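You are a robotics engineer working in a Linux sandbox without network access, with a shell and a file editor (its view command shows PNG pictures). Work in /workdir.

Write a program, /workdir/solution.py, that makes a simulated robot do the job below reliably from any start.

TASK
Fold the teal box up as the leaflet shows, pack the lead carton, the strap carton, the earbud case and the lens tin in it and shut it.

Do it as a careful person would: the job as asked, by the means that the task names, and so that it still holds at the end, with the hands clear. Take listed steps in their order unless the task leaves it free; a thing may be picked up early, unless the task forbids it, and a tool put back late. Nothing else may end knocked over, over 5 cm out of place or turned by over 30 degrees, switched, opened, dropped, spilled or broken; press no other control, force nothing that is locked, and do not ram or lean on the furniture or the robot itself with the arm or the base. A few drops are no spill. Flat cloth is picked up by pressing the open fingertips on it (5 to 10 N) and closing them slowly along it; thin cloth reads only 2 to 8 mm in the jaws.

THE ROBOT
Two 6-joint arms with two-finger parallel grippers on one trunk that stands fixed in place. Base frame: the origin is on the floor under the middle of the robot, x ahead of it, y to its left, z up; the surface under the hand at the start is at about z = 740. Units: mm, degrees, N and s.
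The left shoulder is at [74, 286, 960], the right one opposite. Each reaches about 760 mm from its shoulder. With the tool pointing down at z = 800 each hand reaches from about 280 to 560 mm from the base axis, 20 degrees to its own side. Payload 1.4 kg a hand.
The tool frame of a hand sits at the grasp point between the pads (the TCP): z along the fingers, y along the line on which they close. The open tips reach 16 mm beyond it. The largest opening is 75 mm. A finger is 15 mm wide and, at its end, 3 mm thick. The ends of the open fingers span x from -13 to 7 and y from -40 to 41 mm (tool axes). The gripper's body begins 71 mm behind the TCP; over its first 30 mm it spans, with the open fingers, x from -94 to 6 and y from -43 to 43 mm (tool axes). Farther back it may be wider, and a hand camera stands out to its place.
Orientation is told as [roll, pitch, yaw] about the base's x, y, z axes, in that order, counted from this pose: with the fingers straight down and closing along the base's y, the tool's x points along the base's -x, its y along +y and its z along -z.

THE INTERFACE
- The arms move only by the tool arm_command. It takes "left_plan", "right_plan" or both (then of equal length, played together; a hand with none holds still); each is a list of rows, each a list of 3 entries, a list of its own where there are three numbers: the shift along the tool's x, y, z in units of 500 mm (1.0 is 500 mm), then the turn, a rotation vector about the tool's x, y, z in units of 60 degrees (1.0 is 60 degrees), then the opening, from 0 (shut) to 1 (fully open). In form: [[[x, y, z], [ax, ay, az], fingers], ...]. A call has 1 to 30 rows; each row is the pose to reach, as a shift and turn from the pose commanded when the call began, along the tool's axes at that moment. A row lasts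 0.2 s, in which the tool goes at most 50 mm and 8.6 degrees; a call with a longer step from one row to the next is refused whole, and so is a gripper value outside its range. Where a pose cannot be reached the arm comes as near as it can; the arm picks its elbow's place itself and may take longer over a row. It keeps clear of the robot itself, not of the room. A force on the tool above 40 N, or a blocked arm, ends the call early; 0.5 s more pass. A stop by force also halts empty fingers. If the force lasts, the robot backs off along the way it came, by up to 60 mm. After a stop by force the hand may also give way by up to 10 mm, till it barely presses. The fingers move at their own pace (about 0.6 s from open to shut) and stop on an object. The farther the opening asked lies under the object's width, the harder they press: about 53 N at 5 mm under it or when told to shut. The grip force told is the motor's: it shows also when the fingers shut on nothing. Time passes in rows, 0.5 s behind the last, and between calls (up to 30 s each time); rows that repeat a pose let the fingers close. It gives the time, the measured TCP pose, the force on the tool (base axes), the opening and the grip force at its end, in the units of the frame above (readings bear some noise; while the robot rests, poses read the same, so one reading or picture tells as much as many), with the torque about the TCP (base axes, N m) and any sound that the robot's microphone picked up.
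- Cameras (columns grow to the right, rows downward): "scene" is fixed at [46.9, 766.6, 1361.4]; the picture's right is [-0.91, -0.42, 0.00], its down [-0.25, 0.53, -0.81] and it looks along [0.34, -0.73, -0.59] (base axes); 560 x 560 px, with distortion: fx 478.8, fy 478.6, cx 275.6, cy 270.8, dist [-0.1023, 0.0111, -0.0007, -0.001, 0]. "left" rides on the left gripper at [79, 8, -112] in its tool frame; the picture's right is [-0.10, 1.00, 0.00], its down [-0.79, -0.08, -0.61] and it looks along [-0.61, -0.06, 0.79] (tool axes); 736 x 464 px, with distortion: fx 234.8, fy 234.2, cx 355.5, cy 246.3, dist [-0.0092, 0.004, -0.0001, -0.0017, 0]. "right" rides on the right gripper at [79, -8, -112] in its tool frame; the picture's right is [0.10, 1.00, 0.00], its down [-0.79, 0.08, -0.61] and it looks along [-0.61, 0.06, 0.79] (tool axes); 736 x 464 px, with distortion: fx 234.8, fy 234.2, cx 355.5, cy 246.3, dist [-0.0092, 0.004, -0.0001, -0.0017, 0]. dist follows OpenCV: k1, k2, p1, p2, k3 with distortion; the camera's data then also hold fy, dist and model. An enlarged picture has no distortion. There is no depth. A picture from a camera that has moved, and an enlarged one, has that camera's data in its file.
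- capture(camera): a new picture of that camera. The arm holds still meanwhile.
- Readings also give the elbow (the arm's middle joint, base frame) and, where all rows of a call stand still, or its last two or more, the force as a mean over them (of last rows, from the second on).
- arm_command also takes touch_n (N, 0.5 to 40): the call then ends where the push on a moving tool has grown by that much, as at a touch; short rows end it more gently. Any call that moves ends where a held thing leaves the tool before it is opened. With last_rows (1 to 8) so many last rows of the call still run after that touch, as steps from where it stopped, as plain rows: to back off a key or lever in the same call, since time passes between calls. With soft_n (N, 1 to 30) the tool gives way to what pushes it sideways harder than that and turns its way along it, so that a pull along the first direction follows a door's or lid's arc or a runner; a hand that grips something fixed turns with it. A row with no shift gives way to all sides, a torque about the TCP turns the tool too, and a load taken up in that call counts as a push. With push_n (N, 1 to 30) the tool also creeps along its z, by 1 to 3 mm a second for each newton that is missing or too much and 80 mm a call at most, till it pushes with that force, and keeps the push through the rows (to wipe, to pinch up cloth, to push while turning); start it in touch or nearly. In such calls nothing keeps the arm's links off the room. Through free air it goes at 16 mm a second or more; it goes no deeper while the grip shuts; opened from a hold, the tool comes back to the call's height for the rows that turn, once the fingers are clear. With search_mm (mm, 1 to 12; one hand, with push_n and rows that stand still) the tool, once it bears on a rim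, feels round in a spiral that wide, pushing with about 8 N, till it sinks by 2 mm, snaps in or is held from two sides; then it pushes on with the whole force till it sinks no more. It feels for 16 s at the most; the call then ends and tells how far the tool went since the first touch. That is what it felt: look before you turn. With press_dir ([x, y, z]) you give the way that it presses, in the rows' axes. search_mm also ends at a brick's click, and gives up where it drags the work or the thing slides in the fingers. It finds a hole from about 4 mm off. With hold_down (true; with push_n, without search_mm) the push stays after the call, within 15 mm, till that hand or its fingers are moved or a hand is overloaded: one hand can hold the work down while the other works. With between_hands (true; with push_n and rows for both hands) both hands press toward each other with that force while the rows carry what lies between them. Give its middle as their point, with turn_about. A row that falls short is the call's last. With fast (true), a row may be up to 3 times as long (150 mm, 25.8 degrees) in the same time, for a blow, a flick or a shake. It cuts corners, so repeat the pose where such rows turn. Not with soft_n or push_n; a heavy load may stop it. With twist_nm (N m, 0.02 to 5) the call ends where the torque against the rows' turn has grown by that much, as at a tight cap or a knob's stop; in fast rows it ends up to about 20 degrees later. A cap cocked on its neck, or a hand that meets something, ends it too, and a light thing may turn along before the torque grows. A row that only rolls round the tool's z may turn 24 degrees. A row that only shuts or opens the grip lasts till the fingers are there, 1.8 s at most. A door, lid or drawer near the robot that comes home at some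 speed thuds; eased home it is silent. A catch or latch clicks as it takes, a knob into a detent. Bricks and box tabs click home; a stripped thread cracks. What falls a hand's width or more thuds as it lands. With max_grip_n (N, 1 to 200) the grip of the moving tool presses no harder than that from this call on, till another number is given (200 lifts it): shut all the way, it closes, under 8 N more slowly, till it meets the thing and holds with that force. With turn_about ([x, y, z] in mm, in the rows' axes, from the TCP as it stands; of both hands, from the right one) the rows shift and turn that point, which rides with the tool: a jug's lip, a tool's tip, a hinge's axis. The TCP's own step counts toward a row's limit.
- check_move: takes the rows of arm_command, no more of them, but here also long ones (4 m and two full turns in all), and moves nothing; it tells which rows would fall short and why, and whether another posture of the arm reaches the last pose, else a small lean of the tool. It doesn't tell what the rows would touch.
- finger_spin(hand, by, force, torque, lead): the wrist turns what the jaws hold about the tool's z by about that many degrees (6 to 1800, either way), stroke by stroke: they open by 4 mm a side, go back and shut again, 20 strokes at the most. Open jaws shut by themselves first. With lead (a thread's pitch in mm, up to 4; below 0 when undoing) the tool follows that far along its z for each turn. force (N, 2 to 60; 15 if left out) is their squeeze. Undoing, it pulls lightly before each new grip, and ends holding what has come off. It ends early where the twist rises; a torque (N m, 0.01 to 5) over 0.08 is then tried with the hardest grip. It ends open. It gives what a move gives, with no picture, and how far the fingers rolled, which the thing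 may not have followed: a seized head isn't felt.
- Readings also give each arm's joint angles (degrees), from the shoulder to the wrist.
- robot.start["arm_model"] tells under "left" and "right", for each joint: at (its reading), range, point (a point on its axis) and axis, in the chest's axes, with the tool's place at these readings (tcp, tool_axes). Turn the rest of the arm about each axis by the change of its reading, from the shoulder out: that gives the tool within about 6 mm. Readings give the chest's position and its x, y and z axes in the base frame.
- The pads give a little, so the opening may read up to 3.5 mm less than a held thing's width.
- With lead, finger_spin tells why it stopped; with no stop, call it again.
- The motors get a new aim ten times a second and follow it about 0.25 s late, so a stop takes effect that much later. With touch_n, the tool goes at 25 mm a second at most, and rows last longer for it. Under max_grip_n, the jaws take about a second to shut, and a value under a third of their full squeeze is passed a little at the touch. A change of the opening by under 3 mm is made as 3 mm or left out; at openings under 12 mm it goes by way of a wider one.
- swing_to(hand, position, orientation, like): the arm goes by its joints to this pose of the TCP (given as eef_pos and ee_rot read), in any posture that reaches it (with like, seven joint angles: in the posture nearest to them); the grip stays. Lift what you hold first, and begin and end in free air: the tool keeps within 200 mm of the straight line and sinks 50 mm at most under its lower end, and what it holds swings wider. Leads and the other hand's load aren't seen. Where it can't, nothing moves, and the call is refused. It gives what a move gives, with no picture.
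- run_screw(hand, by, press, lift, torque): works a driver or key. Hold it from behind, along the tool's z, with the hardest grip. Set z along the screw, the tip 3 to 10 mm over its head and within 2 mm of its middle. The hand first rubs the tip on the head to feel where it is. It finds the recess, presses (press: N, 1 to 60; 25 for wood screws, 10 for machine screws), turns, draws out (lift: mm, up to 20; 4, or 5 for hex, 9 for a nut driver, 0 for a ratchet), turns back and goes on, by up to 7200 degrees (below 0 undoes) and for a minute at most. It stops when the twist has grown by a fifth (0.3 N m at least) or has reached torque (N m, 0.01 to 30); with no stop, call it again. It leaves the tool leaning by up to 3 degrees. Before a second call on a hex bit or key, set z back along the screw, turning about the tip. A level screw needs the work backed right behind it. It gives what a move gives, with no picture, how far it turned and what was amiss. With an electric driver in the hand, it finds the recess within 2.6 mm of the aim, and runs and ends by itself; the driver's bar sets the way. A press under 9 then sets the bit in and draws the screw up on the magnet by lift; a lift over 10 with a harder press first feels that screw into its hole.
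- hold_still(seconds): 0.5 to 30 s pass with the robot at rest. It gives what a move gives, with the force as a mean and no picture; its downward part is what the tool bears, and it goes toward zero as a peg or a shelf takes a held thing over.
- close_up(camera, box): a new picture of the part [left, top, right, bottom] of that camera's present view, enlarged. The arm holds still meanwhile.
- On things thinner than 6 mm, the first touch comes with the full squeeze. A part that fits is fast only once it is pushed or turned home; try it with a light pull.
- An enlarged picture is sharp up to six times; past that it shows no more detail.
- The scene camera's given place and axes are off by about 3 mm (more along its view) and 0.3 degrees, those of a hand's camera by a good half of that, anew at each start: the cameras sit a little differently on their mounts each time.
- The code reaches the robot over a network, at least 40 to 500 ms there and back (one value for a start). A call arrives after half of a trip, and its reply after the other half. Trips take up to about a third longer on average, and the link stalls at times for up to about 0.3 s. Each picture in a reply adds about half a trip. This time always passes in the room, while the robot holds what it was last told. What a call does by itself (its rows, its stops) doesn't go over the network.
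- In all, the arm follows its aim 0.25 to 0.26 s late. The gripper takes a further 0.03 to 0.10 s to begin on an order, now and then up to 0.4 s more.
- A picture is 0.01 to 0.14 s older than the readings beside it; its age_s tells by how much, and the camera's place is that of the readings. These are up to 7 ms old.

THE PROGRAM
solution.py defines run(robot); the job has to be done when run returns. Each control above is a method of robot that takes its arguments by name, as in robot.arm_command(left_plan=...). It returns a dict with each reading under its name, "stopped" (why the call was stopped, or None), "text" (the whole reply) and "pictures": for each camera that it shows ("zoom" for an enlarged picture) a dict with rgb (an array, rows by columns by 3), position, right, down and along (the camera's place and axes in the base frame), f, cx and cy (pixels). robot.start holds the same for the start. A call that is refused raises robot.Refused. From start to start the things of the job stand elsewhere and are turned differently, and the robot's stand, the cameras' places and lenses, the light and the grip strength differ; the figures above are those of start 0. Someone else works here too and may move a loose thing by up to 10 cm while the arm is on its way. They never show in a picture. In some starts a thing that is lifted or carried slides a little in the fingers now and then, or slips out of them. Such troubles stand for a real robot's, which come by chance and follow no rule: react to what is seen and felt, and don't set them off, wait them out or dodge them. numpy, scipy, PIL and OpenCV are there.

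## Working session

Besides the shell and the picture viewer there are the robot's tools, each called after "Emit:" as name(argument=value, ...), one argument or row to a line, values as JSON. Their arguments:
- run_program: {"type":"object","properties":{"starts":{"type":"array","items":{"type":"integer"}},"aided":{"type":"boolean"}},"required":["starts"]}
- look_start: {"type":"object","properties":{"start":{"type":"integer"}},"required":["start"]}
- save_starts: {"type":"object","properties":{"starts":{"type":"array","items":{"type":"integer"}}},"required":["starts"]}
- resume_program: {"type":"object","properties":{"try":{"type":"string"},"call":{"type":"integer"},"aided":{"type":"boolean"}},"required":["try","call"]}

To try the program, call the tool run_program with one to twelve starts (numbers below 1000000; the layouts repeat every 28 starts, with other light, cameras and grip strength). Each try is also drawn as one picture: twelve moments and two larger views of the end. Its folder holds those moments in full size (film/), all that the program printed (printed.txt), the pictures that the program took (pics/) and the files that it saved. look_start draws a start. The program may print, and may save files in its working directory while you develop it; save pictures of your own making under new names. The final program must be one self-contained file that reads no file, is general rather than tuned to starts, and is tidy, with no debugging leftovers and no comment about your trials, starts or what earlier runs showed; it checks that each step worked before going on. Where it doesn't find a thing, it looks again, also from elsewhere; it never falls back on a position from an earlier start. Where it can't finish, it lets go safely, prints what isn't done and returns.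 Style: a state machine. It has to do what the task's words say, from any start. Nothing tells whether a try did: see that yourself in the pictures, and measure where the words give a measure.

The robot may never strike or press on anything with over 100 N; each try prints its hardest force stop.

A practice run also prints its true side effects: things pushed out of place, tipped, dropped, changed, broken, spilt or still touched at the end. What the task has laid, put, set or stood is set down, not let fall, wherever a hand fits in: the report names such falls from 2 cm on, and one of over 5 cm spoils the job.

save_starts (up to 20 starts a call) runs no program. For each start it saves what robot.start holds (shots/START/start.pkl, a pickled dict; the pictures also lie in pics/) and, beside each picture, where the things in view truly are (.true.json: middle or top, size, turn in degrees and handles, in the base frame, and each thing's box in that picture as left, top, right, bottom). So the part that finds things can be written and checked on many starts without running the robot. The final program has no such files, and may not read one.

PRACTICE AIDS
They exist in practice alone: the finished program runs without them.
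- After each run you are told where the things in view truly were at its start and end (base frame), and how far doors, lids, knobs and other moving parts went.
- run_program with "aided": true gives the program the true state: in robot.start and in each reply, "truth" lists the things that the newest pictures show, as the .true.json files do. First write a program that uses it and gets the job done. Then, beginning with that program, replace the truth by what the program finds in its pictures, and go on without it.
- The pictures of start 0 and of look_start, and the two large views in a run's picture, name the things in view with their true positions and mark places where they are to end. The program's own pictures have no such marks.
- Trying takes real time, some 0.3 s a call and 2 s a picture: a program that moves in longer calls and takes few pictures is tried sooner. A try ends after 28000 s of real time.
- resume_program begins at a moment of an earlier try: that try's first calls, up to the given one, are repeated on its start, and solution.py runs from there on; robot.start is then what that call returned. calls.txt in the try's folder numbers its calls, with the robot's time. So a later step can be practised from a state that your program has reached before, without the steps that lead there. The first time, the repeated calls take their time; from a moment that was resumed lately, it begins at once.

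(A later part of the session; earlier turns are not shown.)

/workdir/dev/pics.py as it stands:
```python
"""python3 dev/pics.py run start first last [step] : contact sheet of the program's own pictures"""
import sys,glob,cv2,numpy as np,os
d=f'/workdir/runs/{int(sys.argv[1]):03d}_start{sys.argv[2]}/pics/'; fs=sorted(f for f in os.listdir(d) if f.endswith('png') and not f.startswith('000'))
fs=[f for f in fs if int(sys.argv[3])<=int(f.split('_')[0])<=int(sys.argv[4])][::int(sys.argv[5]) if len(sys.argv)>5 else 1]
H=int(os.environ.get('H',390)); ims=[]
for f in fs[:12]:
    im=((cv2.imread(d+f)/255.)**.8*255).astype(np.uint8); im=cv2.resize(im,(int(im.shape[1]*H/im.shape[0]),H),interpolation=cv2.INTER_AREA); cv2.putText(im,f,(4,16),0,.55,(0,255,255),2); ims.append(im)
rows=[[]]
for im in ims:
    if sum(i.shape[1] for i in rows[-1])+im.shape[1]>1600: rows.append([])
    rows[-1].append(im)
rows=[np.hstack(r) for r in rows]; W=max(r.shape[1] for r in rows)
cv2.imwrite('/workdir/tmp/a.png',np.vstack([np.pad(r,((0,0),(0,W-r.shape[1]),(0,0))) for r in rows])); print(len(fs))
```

View /workdir/tmp/b.png

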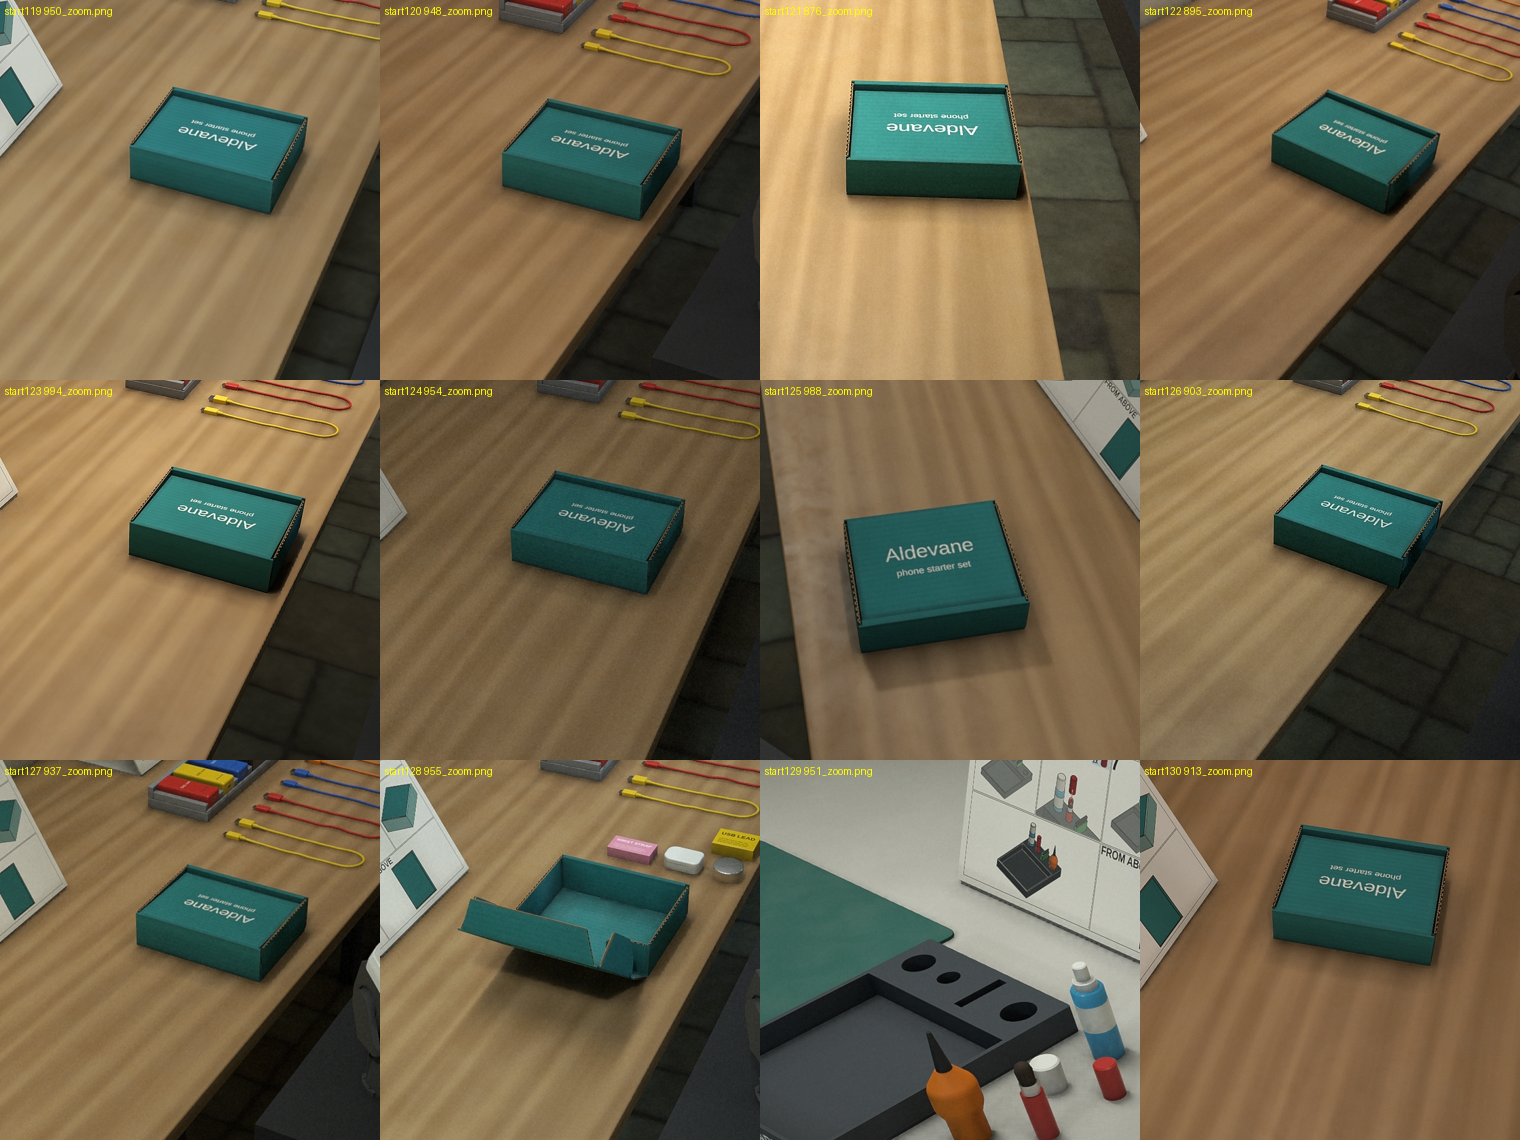

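View /workdir/tmp/a.png

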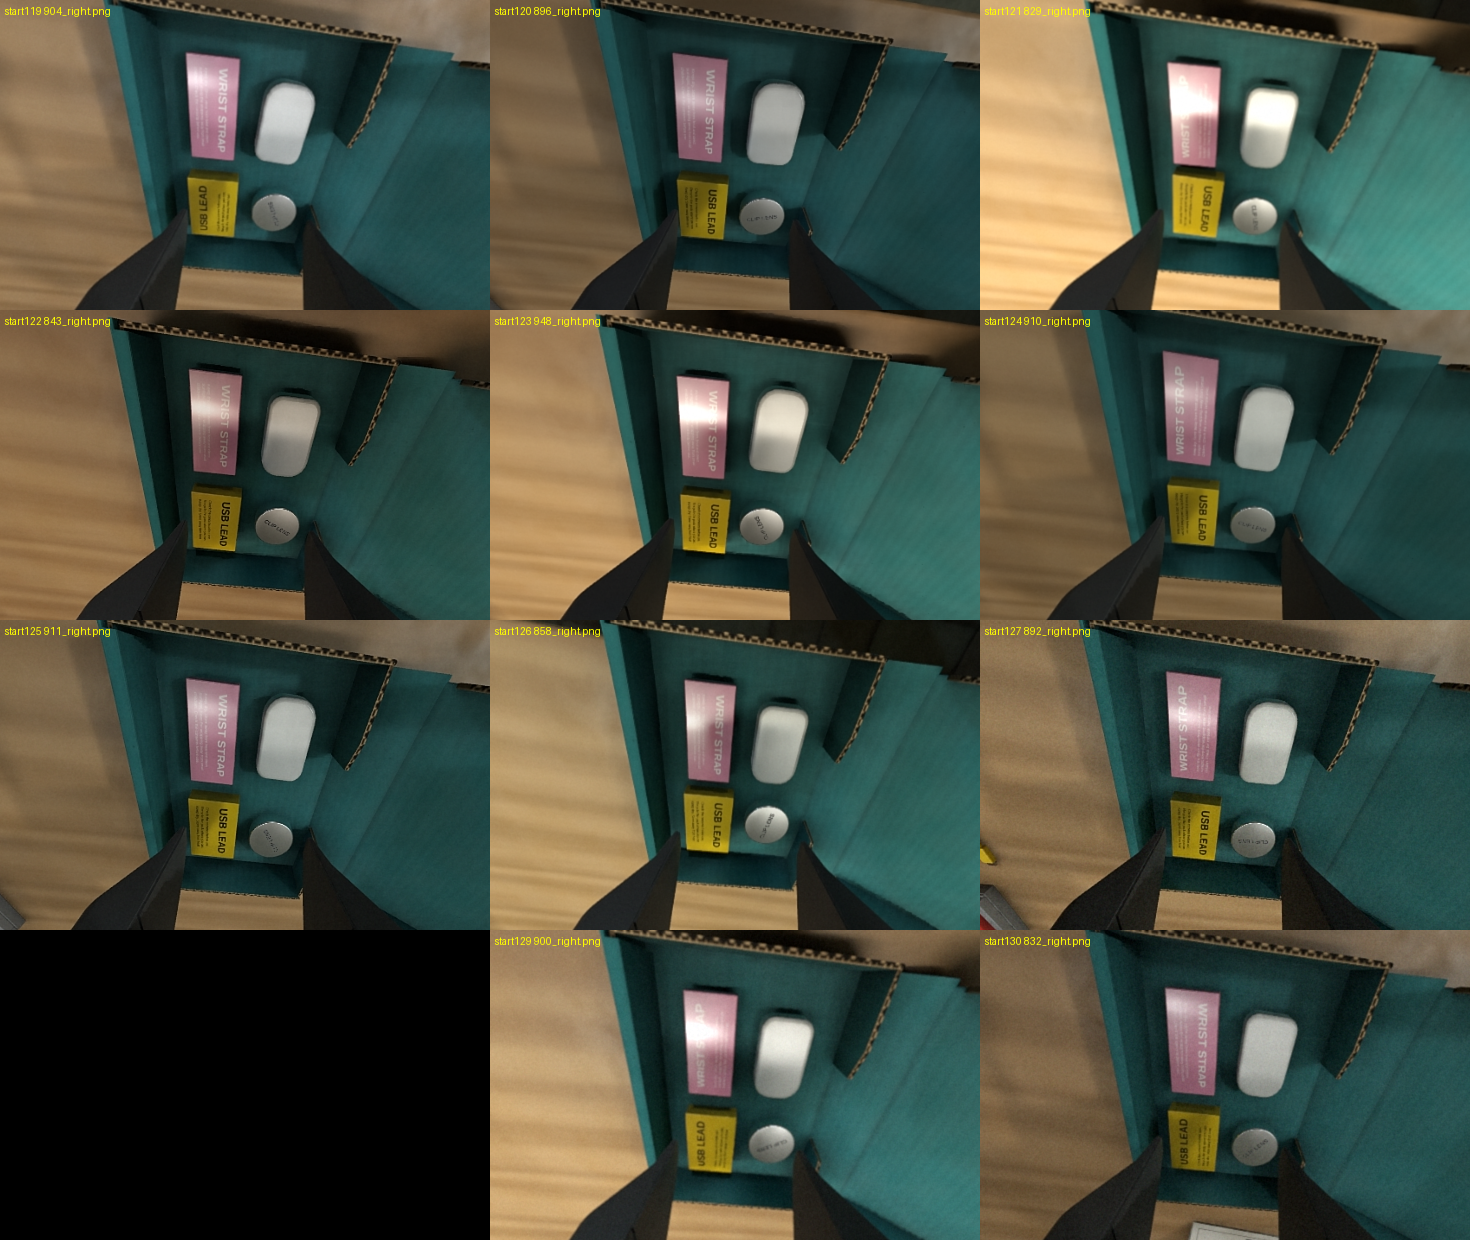

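```bash
cd /workdir && ls runs/132_start129/pics | grep png | sort -n | tail -12 | tr '\n' ' '; H=500 python3 dev/pics.py 132 129 948 970
```

```text
899_right.png 900_right.png 904_scene.png 905_zoom.png 908_left.png 912_right.png 920_right.png 928_right.png 934_right.png 940_right.png 950_scene.png 951_zoom.png 2
```

View /workdir/tmp/a.png

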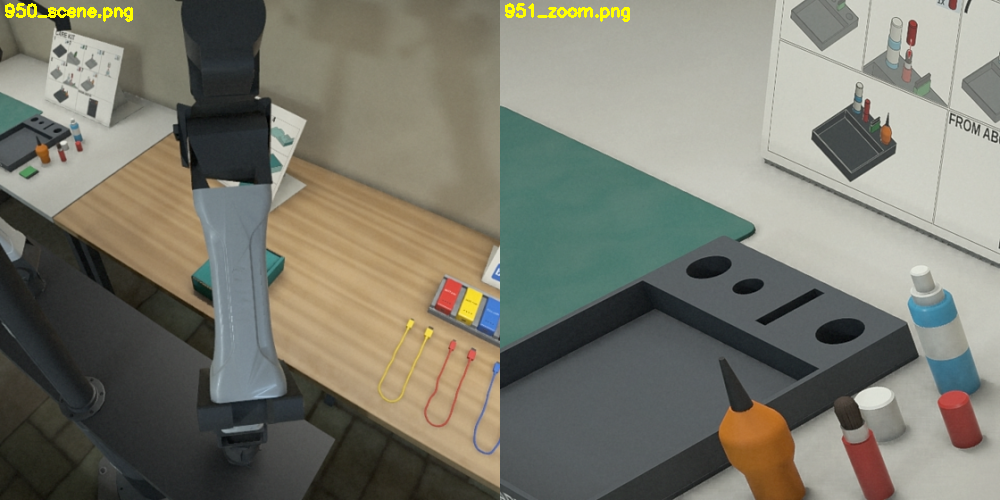

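View /workdir/runs/132_start129/film.png

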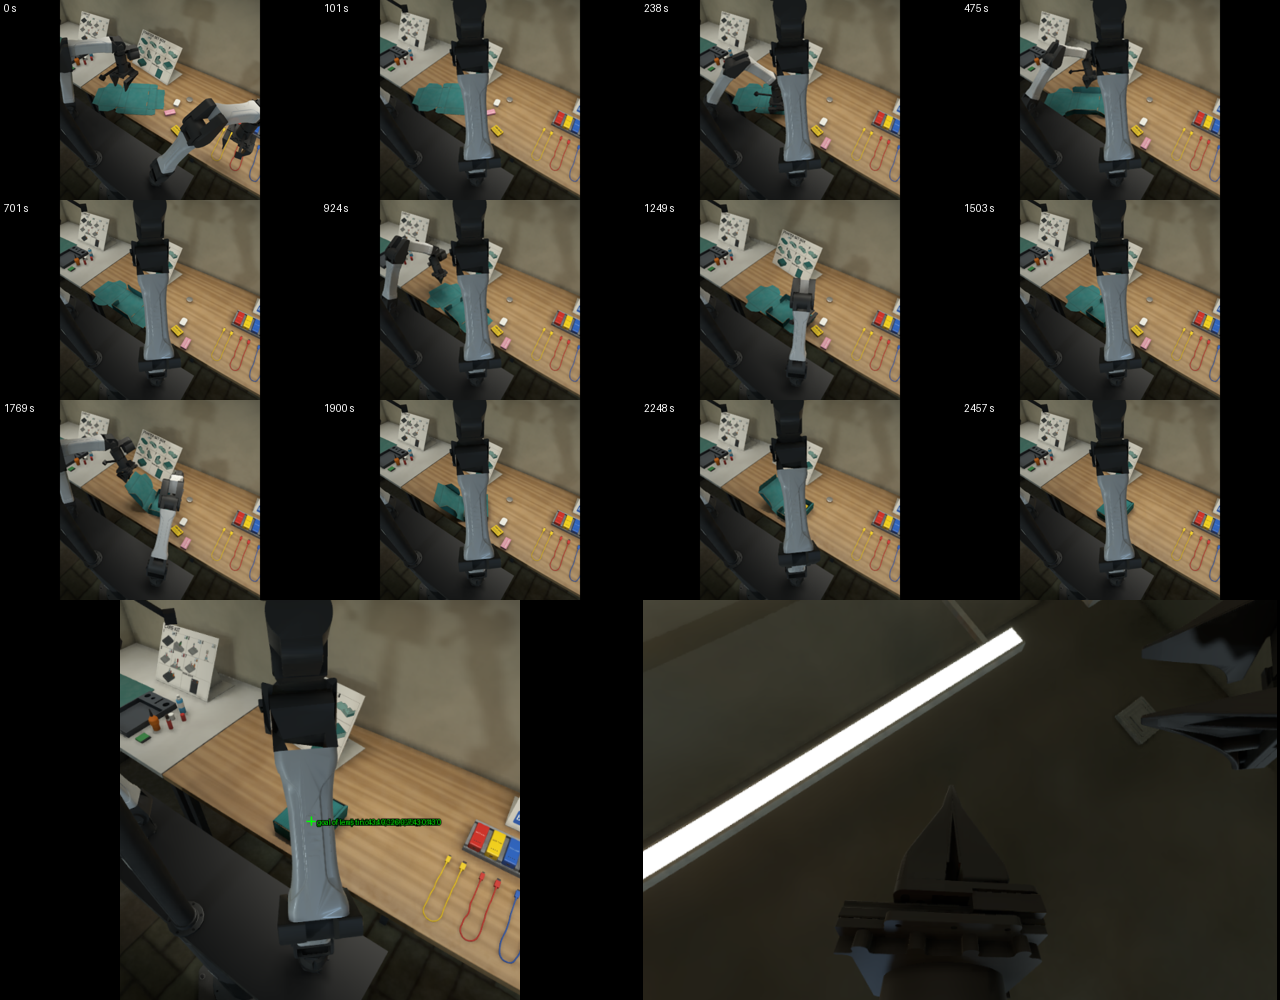

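```bash
cd /workdir && ps aux | grep mc.py | head; grep -c . tmp/d1.txt tmp/d2.txt; grep -i -n "fail" tmp/d1.txt tmp/d2.txt | head -40; tail -3 tmp/d1.txt tmp/d2.txt
```

```text
agent    19531  0.0  0.0   4320  2668 ?        S    06:27   0:00 grep mc.py
tmp/d1.txt:4
tmp/d2.txt:5tail: option used in invalid context -- 3
```

```bash
cd /workdir && wc -l src/* && cat src/c_sight.py
```

```text
   119 src/a_geom.py
   296 src/b_arms.py
   499 src/c_sight.py
   285 src/d_bench.py
   635 src/e_folds.py
   269 src/f_things.py
   111 src/g_shut.py
   107 src/h_job.py
  2321 total
# ----------------------------------------------------------------- pictures

class Picture:
    """A picture with its camera."""

    def __init__(self, data):
        self.rgb = data["rgb"]
        self.height, self.width = self.rgb.shape[:2]
        self.camera = Frame(np.array([data["right"], data["down"], data["along"]]).T, data["position"])
        self.focal = vec(data["f"], data.get("fy", data["f"]))
        self.centre = vec(data["cx"], data["cy"])
        self.dist = np.array(data.get("dist", np.zeros(5)), float)
        smooth = cv2.GaussianBlur(self.rgb.astype(np.float32), (0, 0), 0.6)
        self.teal = (smooth[..., 1:].mean(-1) - smooth[..., 0]) / (smooth.mean(-1) + 12)
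        grey = (np.abs(self.teal - 0.04) < 0.19) & (smooth.mean(-1) < 95)
        self.veil = cv2.morphologyEx(grey.astype(np.float32), cv2.MORPH_OPEN, np.ones((5, 5)))     # the grippers

    def project(self, points):
        local = (np.asarray(points, float) - self.camera.t) @ self.camera.R
        depth = np.maximum(local[..., 2], 1.0)
        x, y = local[..., 0] / depth, local[..., 1] / depth
        k1, k2, p1, p2, k3 = self.dist
        r2 = x * x + y * y
        k = 1 + k1 * r2 + k2 * r2 ** 2 + k3 * r2 ** 3
        bent = np.stack([x * k + 2 * p1 * x * y + p2 * (r2 + 2 * x * x),
                         y * k + p1 * (r2 + 2 * y * y) + 2 * p2 * x * y], -1)
        return np.where((r2 < 4)[..., None], bent * self.focal + self.centre, -1e4)

    def rays(self, pixels):
        K = np.array([[self.focal[0], 0, self.centre[0]], [0, self.focal[1], self.centre[1]], [0, 0, 1]])
        flat = cv2.undistortPoints(np.asarray(pixels, float).reshape(-1, 1, 2), K, self.dist)[:, 0]
        return np.c_[flat, np.ones(len(flat))] @ self.camera.R.T

    def holds(self, pixels, border=3):
        x, y = pixels[..., 0], pixels[..., 1]
        return (x > border) & (x < self.width - border) & (y > border) & (y < self.height - border)

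    def tints(self):
        """Masks of the colours that matter, judged against the wood of the table."""
        r, g, b = np.log(cv2.GaussianBlur(self.rgb.astype(np.float32), (0, 0), 0.8) + 2).transpose(2, 0, 1)
        wood = (np.abs(r - g - 0.32) < 0.22) & (np.abs(b - g + 0.45) < 0.25) & (g > 3.8)
        red, blue, level = (c - np.median(c[wood] if wood.any() else c) for c in (r - g, b - g, g))
        grey, glare = (blue > 0.16) & (np.abs(red + 0.26) < 0.18), level > 0.3
        return {"yellow": (blue < np.where(glare, -0.15, -0.35)) & (np.abs(red + 0.05) < 0.25) & (level > -1.2),
                "pink": (blue > 0.2) & (red > -0.04) & (level > -1.2), "pale": grey & (level > -0.4),
                "robot": (blue > 0.1) & (red > -0.5) & (level <= -0.4), "wood": wood, "glare": glare}

    def from_above(self, plane, reach):
        """A function that maps a mask of the picture on a plane, with a cell for each millimetre."""
        x, y = np.meshgrid(np.arange(-reach[0], reach[0]), np.arange(-reach[1], reach[1]))
        pixels = np.float32(self.project(plane(np.stack([x, y, 0 * x], -1))))
        return lambda mask, outside=0: cv2.remap(np.float32(mask), pixels, None, cv2.INTER_LINEAR, borderValue=outside) > 0.5

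    @staticmethod
    def sample(image, pixels):
        return map_coordinates(image, [pixels[..., 1], pixels[..., 0]], order=1, mode="nearest")


def climb(merit, start, steps):
    """A summit of the merit near the start, and its height; the steps are halved three times."""
    best, height = np.array(start, float), merit(*start)
    for scale in (1, 0.5, 0.25, 0.125):
        risen = True
        while risen:
            risen = False
            for step in np.r_[np.diag(steps), -np.diag(steps)] * scale:
                found = merit(*(best + step))
                if found > height:
                    best, height, risen = best + step, found, True
    return best, height


def hull_of(points):
    return cv2.convexHull(np.float32(points)[:, :2].copy())[:, 0]


def depth_in(points, point):
    """How far a point lies within the hull of the points, seen from above; below 0 outside of it."""
    return cv2.pointPolygonTest(hull_of(points), (float(point[0]), float(point[1])), True)


def filled(shape, *polygons):
    canvas = np.zeros(shape, np.uint8)
    for polygon in polygons:
        cv2.fillPoly(canvas, [np.round(np.clip(polygon, -2000, 2000) * 8).astype(np.int32)], 1, shift=3)
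    return canvas > 0


# ------------------------------------------------------------------ the box
# Box frame: u across the blank, v towards the lid, w up from the table; origin under the
# middle of the bottom. Panels are given as they lie in the flat blank.

CARD = 2.7


class Panel:
    def __init__(self, parent, hinge, outward, outline, creases, holes=()):
        self.parent, self.outward = parent, outward
        self.hinge = vec(*hinge, CARD / 2)
        self.axis = np.cross(outward, W)
        self.outline = np.array(outline, float)
        self.length = ((self.outline - hinge) @ outward[:2]).max()
        rim = np.array(self.rim_of(self.outline, creases, 1)
                       + [point for hole in holes for point in self.rim_of(np.array(hole), (), -1)])
        self.rim, self.normals, self.on_crease = rim[:, :3], rim[:, 3:6], rim[:, 6] > 0
        self.corner = self.outline.min(0) - 2
        self.mask = np.zeros(((self.outline.max(0) - self.corner + 2) * 2).astype(int)[::-1], np.uint8)
        cv2.fillPoly(self.mask, [np.round((np.array(line) - self.corner) * 2).astype(np.int32)
                                 for line in (outline, *holes)], 1)

    @staticmethod
    def rim_of(line, creases, side):
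        ends = np.roll(line, -1, 0)
        side = side * np.sign((line[:, 0] * ends[:, 1] - line[:, 1] * ends[:, 0]).sum())
        rim = []
        for index, (a, b) in enumerate(zip(line, ends)):
            size = np.linalg.norm(b - a)
            along = (b - a) / size
            rim += [(*(a + along * s), CARD / 2, side * along[1], -side * along[0], 0, index in creases)
                    for s in np.arange(2.5, size - 2.5, 4.0)]
        return rim

    def covers(self, points):
        cell = np.round((points[..., :2] - self.corner) * 2).astype(int)
        return self.mask[np.clip(cell[..., 1], 0, self.mask.shape[0] - 1),
                         np.clip(cell[..., 0], 0, self.mask.shape[1] - 1)] > 0


def blank_panels():
    def both(half):
        return half + [(-u, v) for u, v in half[::-1]]

    slots = [[(s * 34.7, -73.5), (s * 71.3, -73.5), (s * 71.3, -69), (s * 34.7, -69)] for s in (-1, 1)]
    panels = {
        "bottom": Panel(None, (0, 0), V, both([(96.6, -76.7), (96.6, 76.6)]), (0, 1, 2, 3), slots),
        "front": Panel("bottom", (0, -76.7), -V, both([(97, -76.7), (97, -129.7)]), (1, 3)),
        "top": Panel("front", (0, -129.7), -V, both([(93.2, -129.7), (93.2, -136.3)]), (1, 3)),
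        "inner": Panel("top", (0, -136.3), -V, both([(93, -136.3), (90.3, -187.5), (70, -187.5), (68, -190.5),
                                                    (37, -190.5), (35.5, -187.5)]), (11,)),
        "back": Panel("bottom", (0, 76.6), V, both([(96, 76.6), (96, 129.7)]), (1, 3)),
        "lid": Panel("back", (0, 129.7), V, both([(92.3, 129.7), (92.3, 272.6)]), (0, 1, 2, 3)),
        "flap": Panel("lid", (0, 272.6), V, both([(86.5, 272.6), (75, 314.5)]), (3,)),
    }
    wing = [(92.3, 135), (98, 136.5), (108.5, 141), (118.5, 151), (127.5, 165), (136.3, 183), (136.3, 245.7),
            (92.3, 263)]
    ear = [(98.7, 73.3), (146.7, 73.3), (146.7, 114), (136.8, 132.6), (98.7, 132.6)]
    for s, side in ((-1, "left"), (1, "right")):
        panels[f"{side} side"] = Panel("bottom", (s * 96.6, 0), s * U, [
            (s * 96.6, -73.3), (s * 148.5, -73.3), (s * 148.5, 73.3), (s * 96.6, 73.3)], (0, 2, 3))
        panels[f"{side} wing"] = Panel("lid", (s * 92.3, 210), s * U, [(s * u, v) for u, v in wing], (7,))
        for e, end in ((-1, "front"), (1, "back")):
            panels[f"{side} {end} ear"] = Panel(f"{side} side", (s * 122, e * 73.3), e * V,
                                                [(s * u, e * v) for u, v in ear], (0,))
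    return panels


PANELS = blank_panels()
HINGES = [name for name in PANELS if name != "bottom"]
LOCKED = {"front": 90, "top": 83, "inner": 97, "left side": 90, "right side": 90, "left front ear": 90, "right front ear": 90}
UPRIGHT = 74.0          # a front wall that stands so steeply by itself is held by its tabs
RIM_PANEL = np.concatenate([[k] * len(p.rim) for k, p in enumerate(PANELS.values())])
RIM_CREASE = np.concatenate([p.on_crease for p in PANELS.values()])


def panel_frames(pose, angles):
    """For each panel, where its points in the flat blank have got to."""
    frames = {"bottom": pose}
    for name in HINGES:
        panel = PANELS[name]
        frames[name] = frames[panel.parent] @ Frame.about(panel.hinge, turn(panel.axis, angles[name]))
    return frames


def card_in_the_way(frames, eye, points):
    """Per panel and point: where the ray from the eye meets the panel, 1 being the point itself."""
    hits = np.full((len(PANELS), len(points)), np.inf)
    for k, (name, panel) in enumerate(PANELS.items()):
        back = frames[name].inverse()
        start = back(eye)
        ray = back(points) - start
        share = (CARD / 2 - start[2]) / np.where(np.abs(ray[:, 2]) < 1e-6, 1e-6, ray[:, 2])
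        met = (share > 0) & (share < 50)
        met[met] = panel.covers(start + share[met, None] * ray[met])
        hits[k, met] = share[met]
    return hits


Rim = namedtuple("Rim", "points pixels across panel")


def visible_rim(picture, frames):
    """The points of the card's rim at which the picture should change from teal to something else."""
    eye = picture.camera.t
    points, normals, faces = [], [], []
    for name, panel in PANELS.items():
        frame = frames[name]
        face = frame.R[:, 2] * np.sign((eye - frame(panel.hinge)) @ frame.R[:, 2])
        points.append(frame(panel.rim) + face * CARD / 2)
        normals.append(panel.normals @ frame.R.T)
        faces.append(np.tile(face, (len(panel.rim), 1)))
    points, normals, faces = map(np.concatenate, (points, normals, faces))
    sight = eye - points
    distance = np.linalg.norm(sight, axis=1)
    sight /= distance[:, None]
    pixels = picture.project(points)
    tangent = picture.project(points + np.cross(faces, normals)) - pixels
    across = tangent[:, ::-1] * (1, -1) / (np.linalg.norm(tangent, axis=1)[:, None] + 1e-9)
    facing, cut = (faces * sight).sum(1), (normals * sight).sum(1)
    edge_on = ~RIM_CREASE & (facing <= 0.1) & (cut > 0.5)       # nothing shows there but the brown cut
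    outwards = np.where(edge_on[:, None], -faces, normals)
    stretch = ((picture.project(points + outwards) - pixels) * across).sum(1)
    across *= np.sign(stretch)[:, None]
    scale = picture.focal[0] / distance
    step = outwards * np.clip(1.6 / (np.abs(stretch) + 1e-6), 1.2, 12)[:, None]
    beyond = points + step - faces * CARD * np.where(edge_on, 1.0, 0.5)[:, None]
    hits = card_in_the_way(frames, eye, np.r_[points - normals - faces * CARD / 2, beyond, (points - step)[edge_on]])
    hits[RIM_PANEL, np.arange(len(points))] = np.inf
    hidden, behind, backing = np.split(hits.min(0), [len(points), 2 * len(points)])
    shows_cut = ~RIM_CREASE & (cut * CARD * scale > 1.2) & (behind > 1.01)
    seen = picture.holds(pixels) & (hidden > 0.995)
    shows_face = facing > np.where(RIM_CREASE, 0.01, 0.1)
    shows_face[edge_on] = np.isfinite(backing)
    own = seen & shows_face & (np.isinf(behind) | shows_cut)
    other = seen & shows_cut & np.isfinite(behind) & (cut * CARD * scale > 2.5)
    far_side = points[other] - faces[other] * CARD
    return Rim(np.r_[points[own], far_side], np.r_[pixels[own], picture.project(far_side)],
               np.r_[across[own], -across[other]], np.r_[RIM_PANEL[own], RIM_PANEL[other]])


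def find_edges(picture, rim, reach):
    """For each rim point, the offset in pixels to the nearest place where the teal ends, or nan."""
    offsets = np.arange(-reach - 3, reach + 4.01, 0.5)
    pixels = rim.pixels[:, None] + rim.across[:, None] * offsets[:, None]
    profile = picture.sample(picture.teal, pixels)
    drop = profile[:, 4:-8] - profile[:, 8:-4]
    before, at, after = drop[:, :-2], drop[:, 1:-1], drop[:, 2:]
    veiled = picture.sample(picture.veil, pixels[:, 13:-1]) > 0.5
    edge = (at >= before) & (at > after) & (at > 0.15) & (profile[:, 3:-11] > 0.25) & ~veiled
    places = offsets[7:-7]
    nearest = np.where(edge, np.abs(places), np.inf).argmin(1)
    pick = np.arange(len(nearest)), nearest
    curve = np.minimum(before[pick] - 2 * at[pick] + after[pick], -1e-6)
    return np.where(edge[pick], places[nearest] + 0.25 * (before[pick] - after[pick]) / curve, np.nan)


def unveiled(picture, rim):
    """Which rim points are not behind the robot."""
    inside, outside = rim.pixels - 2 * rim.across, rim.pixels + 3 * rim.across
    return (np.abs(picture.sample(picture.teal, inside) - 0.07) > 0.2) & (picture.sample(picture.veil, outside) < 0.5)


def moved_by(name):
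    """Which panels turn with a hinge."""
    def below(panel):
        return panel is not None and (panel == name or below(PANELS[panel].parent))
    return np.array([below(panel) for panel in PANELS])


MOVED_BY = {name: moved_by(name) for name in HINGES}
ROUGH = (25, 25, 6, 2, 2, 8)            # doubts about the box's pose, in mm and degrees
ON_TABLE = (15, 15, 2, 0.7, 0.7, 6)


class Fit(namedtuple("Fit", "picture pose angles matched share")):
    """The box as a picture shows it, with the number and the share of rim points that bear it out."""

    @property
    def good(self):
        return self.matched >= 40 and self.share >= np.interp(self.matched, (80, 120), (0.5, 0.38))


def fit_box(picture, guess, doubt, pose, angles, loose, ignore, reaches):
    """Fit the box's pose, within some doubt of a guess, and the loose hinges' angles to the edges in a picture."""
    angles, first = dict(angles), dict(angles)
    ignored = np.any([MOVED_BY[name] for name in ignore] + [np.zeros(len(PANELS), bool)], 0)
    for reach in reaches:
        for _ in range(2):
            frames = panel_frames(pose, angles)
            rim = visible_rim(picture, frames)
            rim = Rim(*(part[~ignored[rim.panel]] for part in rim))
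            offsets = find_edges(picture, rim, reach)
            found = ~np.isnan(offsets)
            if found.sum() < 12:
                return Fit(picture, pose, angles, 0, 0.0)
            points, pixels, across, panel = (part[found] for part in rim)
            offsets, middle = offsets[found], points.mean(0)
            motions = [np.tile(axis, (len(points), 1)) for axis in np.eye(3)]
            motions += [np.cross(axis, points - middle) * np.radians(1) for axis in np.eye(3)]
            for name in loose:
                frame, own = frames[name], PANELS[name]
                motions.append(np.cross(frame.R @ own.axis, points - frame(own.hinge))
                               * np.radians(1) * MOVED_BY[name][panel, None])
            J = np.array([((picture.project(points + 0.1 * m) - pixels) * across).sum(1) * 10 for m in motions]).T
            prior = (reach / np.r_[doubt, np.full(len(loose), 4.0)]) ** 2
            gone = np.r_[middle - guess(pose.inverse()(middle)), to_rotvec(pose.R @ guess.R.T),
                         [angles[name] - first[name] for name in loose]]
            step = np.zeros(len(prior))
            for _ in range(3):
                weight = 1 / (1 + ((offsets - J @ step) / (reach / 4)) ** 2)
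                step = np.linalg.solve(J.T @ (J * weight[:, None]) + np.diag(prior),
                                       J.T @ (weight * offsets) - prior * gone)
            pose = Frame(t=step[:3]) @ Frame.about(middle, from_rotvec(step[3:6])) @ pose
            for name, change in zip(loose, step[6:]):
                angles[name] += change
    matched = int((np.abs(offsets) < 1.2).sum())
    return Fit(picture, pose, angles, matched, matched / max(matched, unveiled(picture, rim).sum(), 1))


def spot_checks(picture):
    """Points on rays through a coarse grid of pixels, and how much it counts that card lies on each."""
    pixels = np.stack(np.meshgrid(np.arange(4, picture.width, 8), np.arange(4, picture.height, 8)), -1).reshape(-1, 2)
    weights = np.where(picture.sample(picture.teal, pixels) > 0.25, 0.5, -0.25 * (1 - picture.sample(picture.veil, pixels)))
    return picture.camera.t + picture.rays(pixels) * 100, weights


def agreement(picture, spots, pose, angles, reach):
    """Points of the card's rim and area that the picture confirms, less those that it refutes."""
    frames = panel_frames(pose, angles)
    rim = visible_rim(picture, frames)
    closeness = np.nan_to_num(1 - (find_edges(picture, rim, reach) / (reach + 1)) ** 2)
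    covered = np.isfinite(card_in_the_way(frames, picture.camera.t, spots[0])).any(0)
    crowd = (np.exp(-cdist(rim.pixels, rim.pixels, "sqeuclidean") / 12) * (rim.across @ rim.across.T > 0.5)).sum(1)
    return 1.4 * (closeness - 0.5 * ((closeness == 0) & unveiled(picture, rim))) @ (1 / np.maximum(crowd, 1)) + spots[1] @ covered


def aligned(picture, pose, angles):
    """The pose, turned about the camera till the box best covers the teal; that camera may point some degrees off."""
    eye, (points, weights) = picture.camera.t, spot_checks(picture)

    def turned(*rotation):
        return Frame.about(eye, from_rotvec(vec(*rotation))) @ pose

    def merit(*rotation):
        return weights @ np.isfinite(card_in_the_way(panel_frames(turned(*rotation), angles), eye, points)).any(0)

    return turned(*climb(merit, ZERO, (3, 3, 3))[0])


def springy(angles):
    """The hinges of panels that neither lie on the table nor are held by the locked front wall."""
    def raised(name):
        return name != "bottom" and (abs(angles[name]) > 5 or raised(PANELS[name].parent))

    return [name for name in HINGES if raised(name) and not (angles["front"] > UPRIGHT and name in LOCKED)]


def measure_box(picture, guess, angles, ranges, doubt=ON_TABLE):
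    """Like fit_box, for hinges of which no more is known than a range of angles."""
    loose = [name for name in springy(angles) if name not in ranges]
    pose = fit_box(picture, guess, doubt, guess, angles, [], ranges, (24, 16)).pose
    _, pose, angles, *_ = fit_box(picture, guess, doubt, pose, angles, loose, ranges, (12, 8, 5, 3))
    expected, spots = dict(angles), spot_checks(picture)

    def merit(pose, angles, reach):
        return agreement(picture, spots, pose, angles, reach) - 0.05 * sum(abs(angles[name] - expected[name]) for name in ranges)

    def best(names, step, reach):
        grid = product(*(np.arange(ranges[name][0], ranges[name][1] + 1, step) for name in names))
        return max(({**angles, **dict(zip(names, values))} for values in grid), key=lambda trial: merit(pose, trial, reach))

    for first, second in zip(ranges, list(ranges)[1:]):
        if MOVED_BY[first][list(PANELS).index(second)]:
            angles = fit_box(picture, guess, doubt, pose, best((first, second), 5.0, 6), [first, second], [], (6, 4)).angles
    rough = angles
    for name in ranges:
        angles = best((name,), 2.0, 3)
    fits = [fit_box(picture, guess, doubt, pose, start, loose + list(ranges), [], (5, 4, 3, 2))
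            for start in ([angles] if angles == rough else [angles, rough])]
    return max(fits, key=lambda fit: merit(fit.pose, fit.angles, 2))


def agreed_angle(fits, name, low, high):
    """The angle of a hinge that several pictures bear out best; one alone may show its panel edge-on."""
    angles = np.arange(low, high + 1, 2.0)
    merits = [[agreement(fit.picture, spots, fit.pose, {**fit.angles, name: angle}, 3) for angle in angles]
              for fit in fits for spots in [spot_checks(fit.picture)]]
    return angles[np.sum(merits, 0).argmax()]


def card_outlines(angles):
    return [frame(np.insert(PANELS[name].outline, 2, CARD / 2, 1)) for name, frame in panel_frames(WORLD, angles).items()]


def find_box(picture, angles, ranges, yaws):
    """The pose on the table in which the box best covers the largest patch of teal, and how well it does."""
    teal = cv2.morphologyEx(np.uint8(picture.teal > 0.25), cv2.MORPH_OPEN, np.ones((3, 3)))
    count, labels, stats, _ = cv2.connectedComponentsWithStats(cv2.dilate(teal, np.ones((5, 5))))
    if count < 2:
        return None, 0.0
    teal = ((labels == 1 + stats[1:, 4].argmax()) & (teal > 0))[::2, ::2]
    loose = [name for name in ("front", "back", "lid") if name in ranges]
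    limits = np.reshape([ranges[name] for name in loose], (-1, 2)).T
    breaks = np.cumsum([len(panel.outline) for panel in PANELS.values()])[:-1]

    @cache
    def corners(*values):
        return np.concatenate(card_outlines({**angles, **dict(zip(loose, np.clip(values, *limits)))}))

    def likeness(x, y, yaw, *values):
        shown = filled(teal.shape, *np.split(picture.project(Frame.on_table(x, y, yaw)(corners(*values))) / 2, breaks))
        return (shown & teal).sum() / (shown | teal).sum()

    def summit(yaw, values):
        middle = (corners(*values).min(0) + corners(*values).max(0)) / 2
        x, y, _ = picture.camera.t + ray * (TABLE_Z + middle[2] - picture.camera.t[2]) / ray[2] - turn(W, yaw) @ middle
        return climb(likeness, (x, y, yaw, *values), [12, 12, 8] + [12] * len(loose))

    ray = picture.rays(np.argwhere(teal).mean(0)[::-1] * 2)[0]
    guesses = {tuple(angles[name] for name in loose), *map(tuple, limits)}
    place, merit = max((summit(*start) for start in product(yaws, guesses)), key=lambda top: top[1])
    return Frame.on_table(*place[:3]), merit


# --------------------------------------------------------------- the things

class Thing:
    """A thing to pack; its x runs along its longer side."""

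    def __init__(self, length, width, height, rounding, tint):
        self.length, self.width, self.height, self.tint = length, width, height, tint
        self.round = rounding * 2 == width
        self.outline = np.array([(np.sign(cos(corner + 45)) * (length / 2 - rounding) + rounding * cos(corner + arc),
                                  np.sign(sin(corner + 45)) * (width / 2 - rounding) + rounding * sin(corner + arc), 0)
                                 for corner in (0, 90, 180, 270) for arc in (0, 22, 45, 68, 90)])
        closed = np.r_[self.outline, self.outline[:1]]
        run = np.r_[0, np.cumsum(np.linalg.norm(np.diff(closed, axis=0), axis=1))]
        self.rim = np.array([np.interp(np.linspace(0, run[-1], 60, endpoint=False), run, part) for part in closed.T]).T
        self.normals = np.array([unit(np.cross(along, W)) for along in np.roll(self.rim, -1, 0) - np.roll(self.rim, 1, 0)])


THINGS = {"lead carton": Thing(66, 46, 20, 0, "yellow"), "strap carton": Thing(70, 36, 17, 0, "pink"),
          "earbud case": Thing(58, 38, 21, 11, "pale"), "lens tin": Thing(46, 46, 18, 23, "pale")}
Sighting = namedtuple("Sighting", "name pose likeness")


def patches(own, tinted, thing):
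    """The cells of a map's patches that have about the thing's size and some of its tint, and how far to trust each."""
    count, labels, stats, _ = cv2.connectedComponentsWithStats(cv2.morphologyEx(own, cv2.MORPH_OPEN, np.ones((9, 9))))
    for label in range(1, count):
        place, size, area = stats[label, :2], stats[label, 2:4], stats[label, 4] / (thing.length * thing.width)
        inside = place.min() > 0 and (place + size < own.shape[::-1]).all()
        if inside and 0.3 < area < 3.5 and tinted[labels == label].mean() > 0.15:
            cells = np.argwhere(labels == label)[:, ::-1]
            yield cells, 1.0
            if thing.tint == "pale" and area > 1.5:     # the two pale things may lie side by side
                along = (cells - cells.mean(0)) @ np.linalg.eigh(np.cov(cells.T))[1][:, -1]
                neck = min(range(-16, 17), key=lambda cut: (np.abs(along - cut) < 2).sum())
                yield from ((cells[side * (along - neck) > 3], 0.9) for side in (-1, 1))


def sightings(picture, name, floor, reach):
    """Where the picture shows something like a thing, on the floor given and within reach of its origin."""
    thing = THINGS[name]
    view = picture.from_above(floor @ Frame(t=W * thing.height), reach)
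    tints, eye = picture.tints(), floor.inverse()(picture.camera.t)
    tinted = view(tints[thing.tint])
    hidden = view(tints["robot"], outside=1) & ~tinted
    for mask in [tinted] if thing.tint == "pale" else [tinted, tinted | view(tints["glare"])]:
        own = cv2.morphologyEx(np.uint8(mask), cv2.MORPH_CLOSE, np.ones((5, 5)))
        for cells, trust in patches(own, tinted, thing):
            middle, patch = cells.mean(0), np.zeros_like(own)
            patch[cells[:, 1], cells[:, 0]] = 1
            corner = np.maximum(middle.astype(int) - 75, 0)
            window = np.s_[corner[1]:corner[1] + 150, corner[0]:corner[0] + 150]
            blob = (cv2.dilate(patch[window], np.ones((7, 7))) & own[window]) > 0
            other, shift = (own[window] == 0) & ~hidden[window], vec(*reach) - corner

            def likeness(x, y, yaw):
                top = (thing.outline @ turn(W, yaw).T)[:, :2] + (x, y)
                foot = top + (eye[:2] - top) * thing.height / eye[2]
                face = filled(blob.shape, top + shift)
                whole = filled(blob.shape, hull_of(np.r_[top, foot] + shift))
                shown = face if thing.tint == "pale" else whole
                return (whole & blob).sum() / (blob.sum() + (shown & other).sum() + 0.25 * (shown & hidden[window]).sum())

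            (x, y, yaw), merit = max((climb(likeness, (*(middle - reach), yaw), (6, 6, 10)) for yaw in (0, 60, 120)),
                                     key=lambda top: top[1])
            yield Sighting(name, floor @ Frame(turn(W, yaw), (x, y, 0)), merit * trust)


def outlined(picture, thing, guess, least):
    """The pose near the guess at which edges frame at least that share of the thing, or None; glare does not disturb that."""
    shades = np.log(cv2.GaussianBlur(picture.rgb.astype(np.float32), (0, 0), 0.7) + 8)
    facing = thing.normals @ guess.inverse()(picture.camera.t) > 40
    points, normals = np.r_[thing.rim + W * thing.height, thing.rim[facing]], np.r_[thing.normals, thing.normals[facing]]
    weights = np.where(points[:, 2] > 0, 2, 1)

    def framed(shifts, yaw, band):
        sides = (guess((points + side * normals) @ turn(W, yaw).T + shifts[:, None]) for side in (-band, band))
        inside, outside = (cv2.remap(shades, np.float32(picture.project(side)), None, cv2.INTER_LINEAR) for side in sides)
        return np.average(np.minimum(np.linalg.norm(inside - outside, axis=2) / 0.3, 1), 1, weights)

    shifts, yaws = vec(*product(range(-22, 23, 2), range(-22, 23, 2), [0])), np.arange(-12, 13, 4)
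    row, column = np.unravel_index(np.argmax([framed(shifts, yaw, 2) for yaw in yaws]), (len(yaws), len(shifts)))
    (x, y, yaw), merit = climb(lambda x, y, yaw: framed(vec((x, y, 0)), yaw, 1.5)[0], (*shifts[column, :2], yaws[row]), (2, 2, 4))
    pose = guess @ Frame(turn(W, 0 if thing.round else yaw), (x, y, 0))
    tinted = picture.sample(np.float32(picture.tints()[thing.tint]), picture.project(pose(thing.rim * 0.8 + W * thing.height)))
    note("sight", merit * 100, tinted.mean() * 100, x, y, yaw)
    return pose if merit > least and tinted.mean() > 0.3 else None
```

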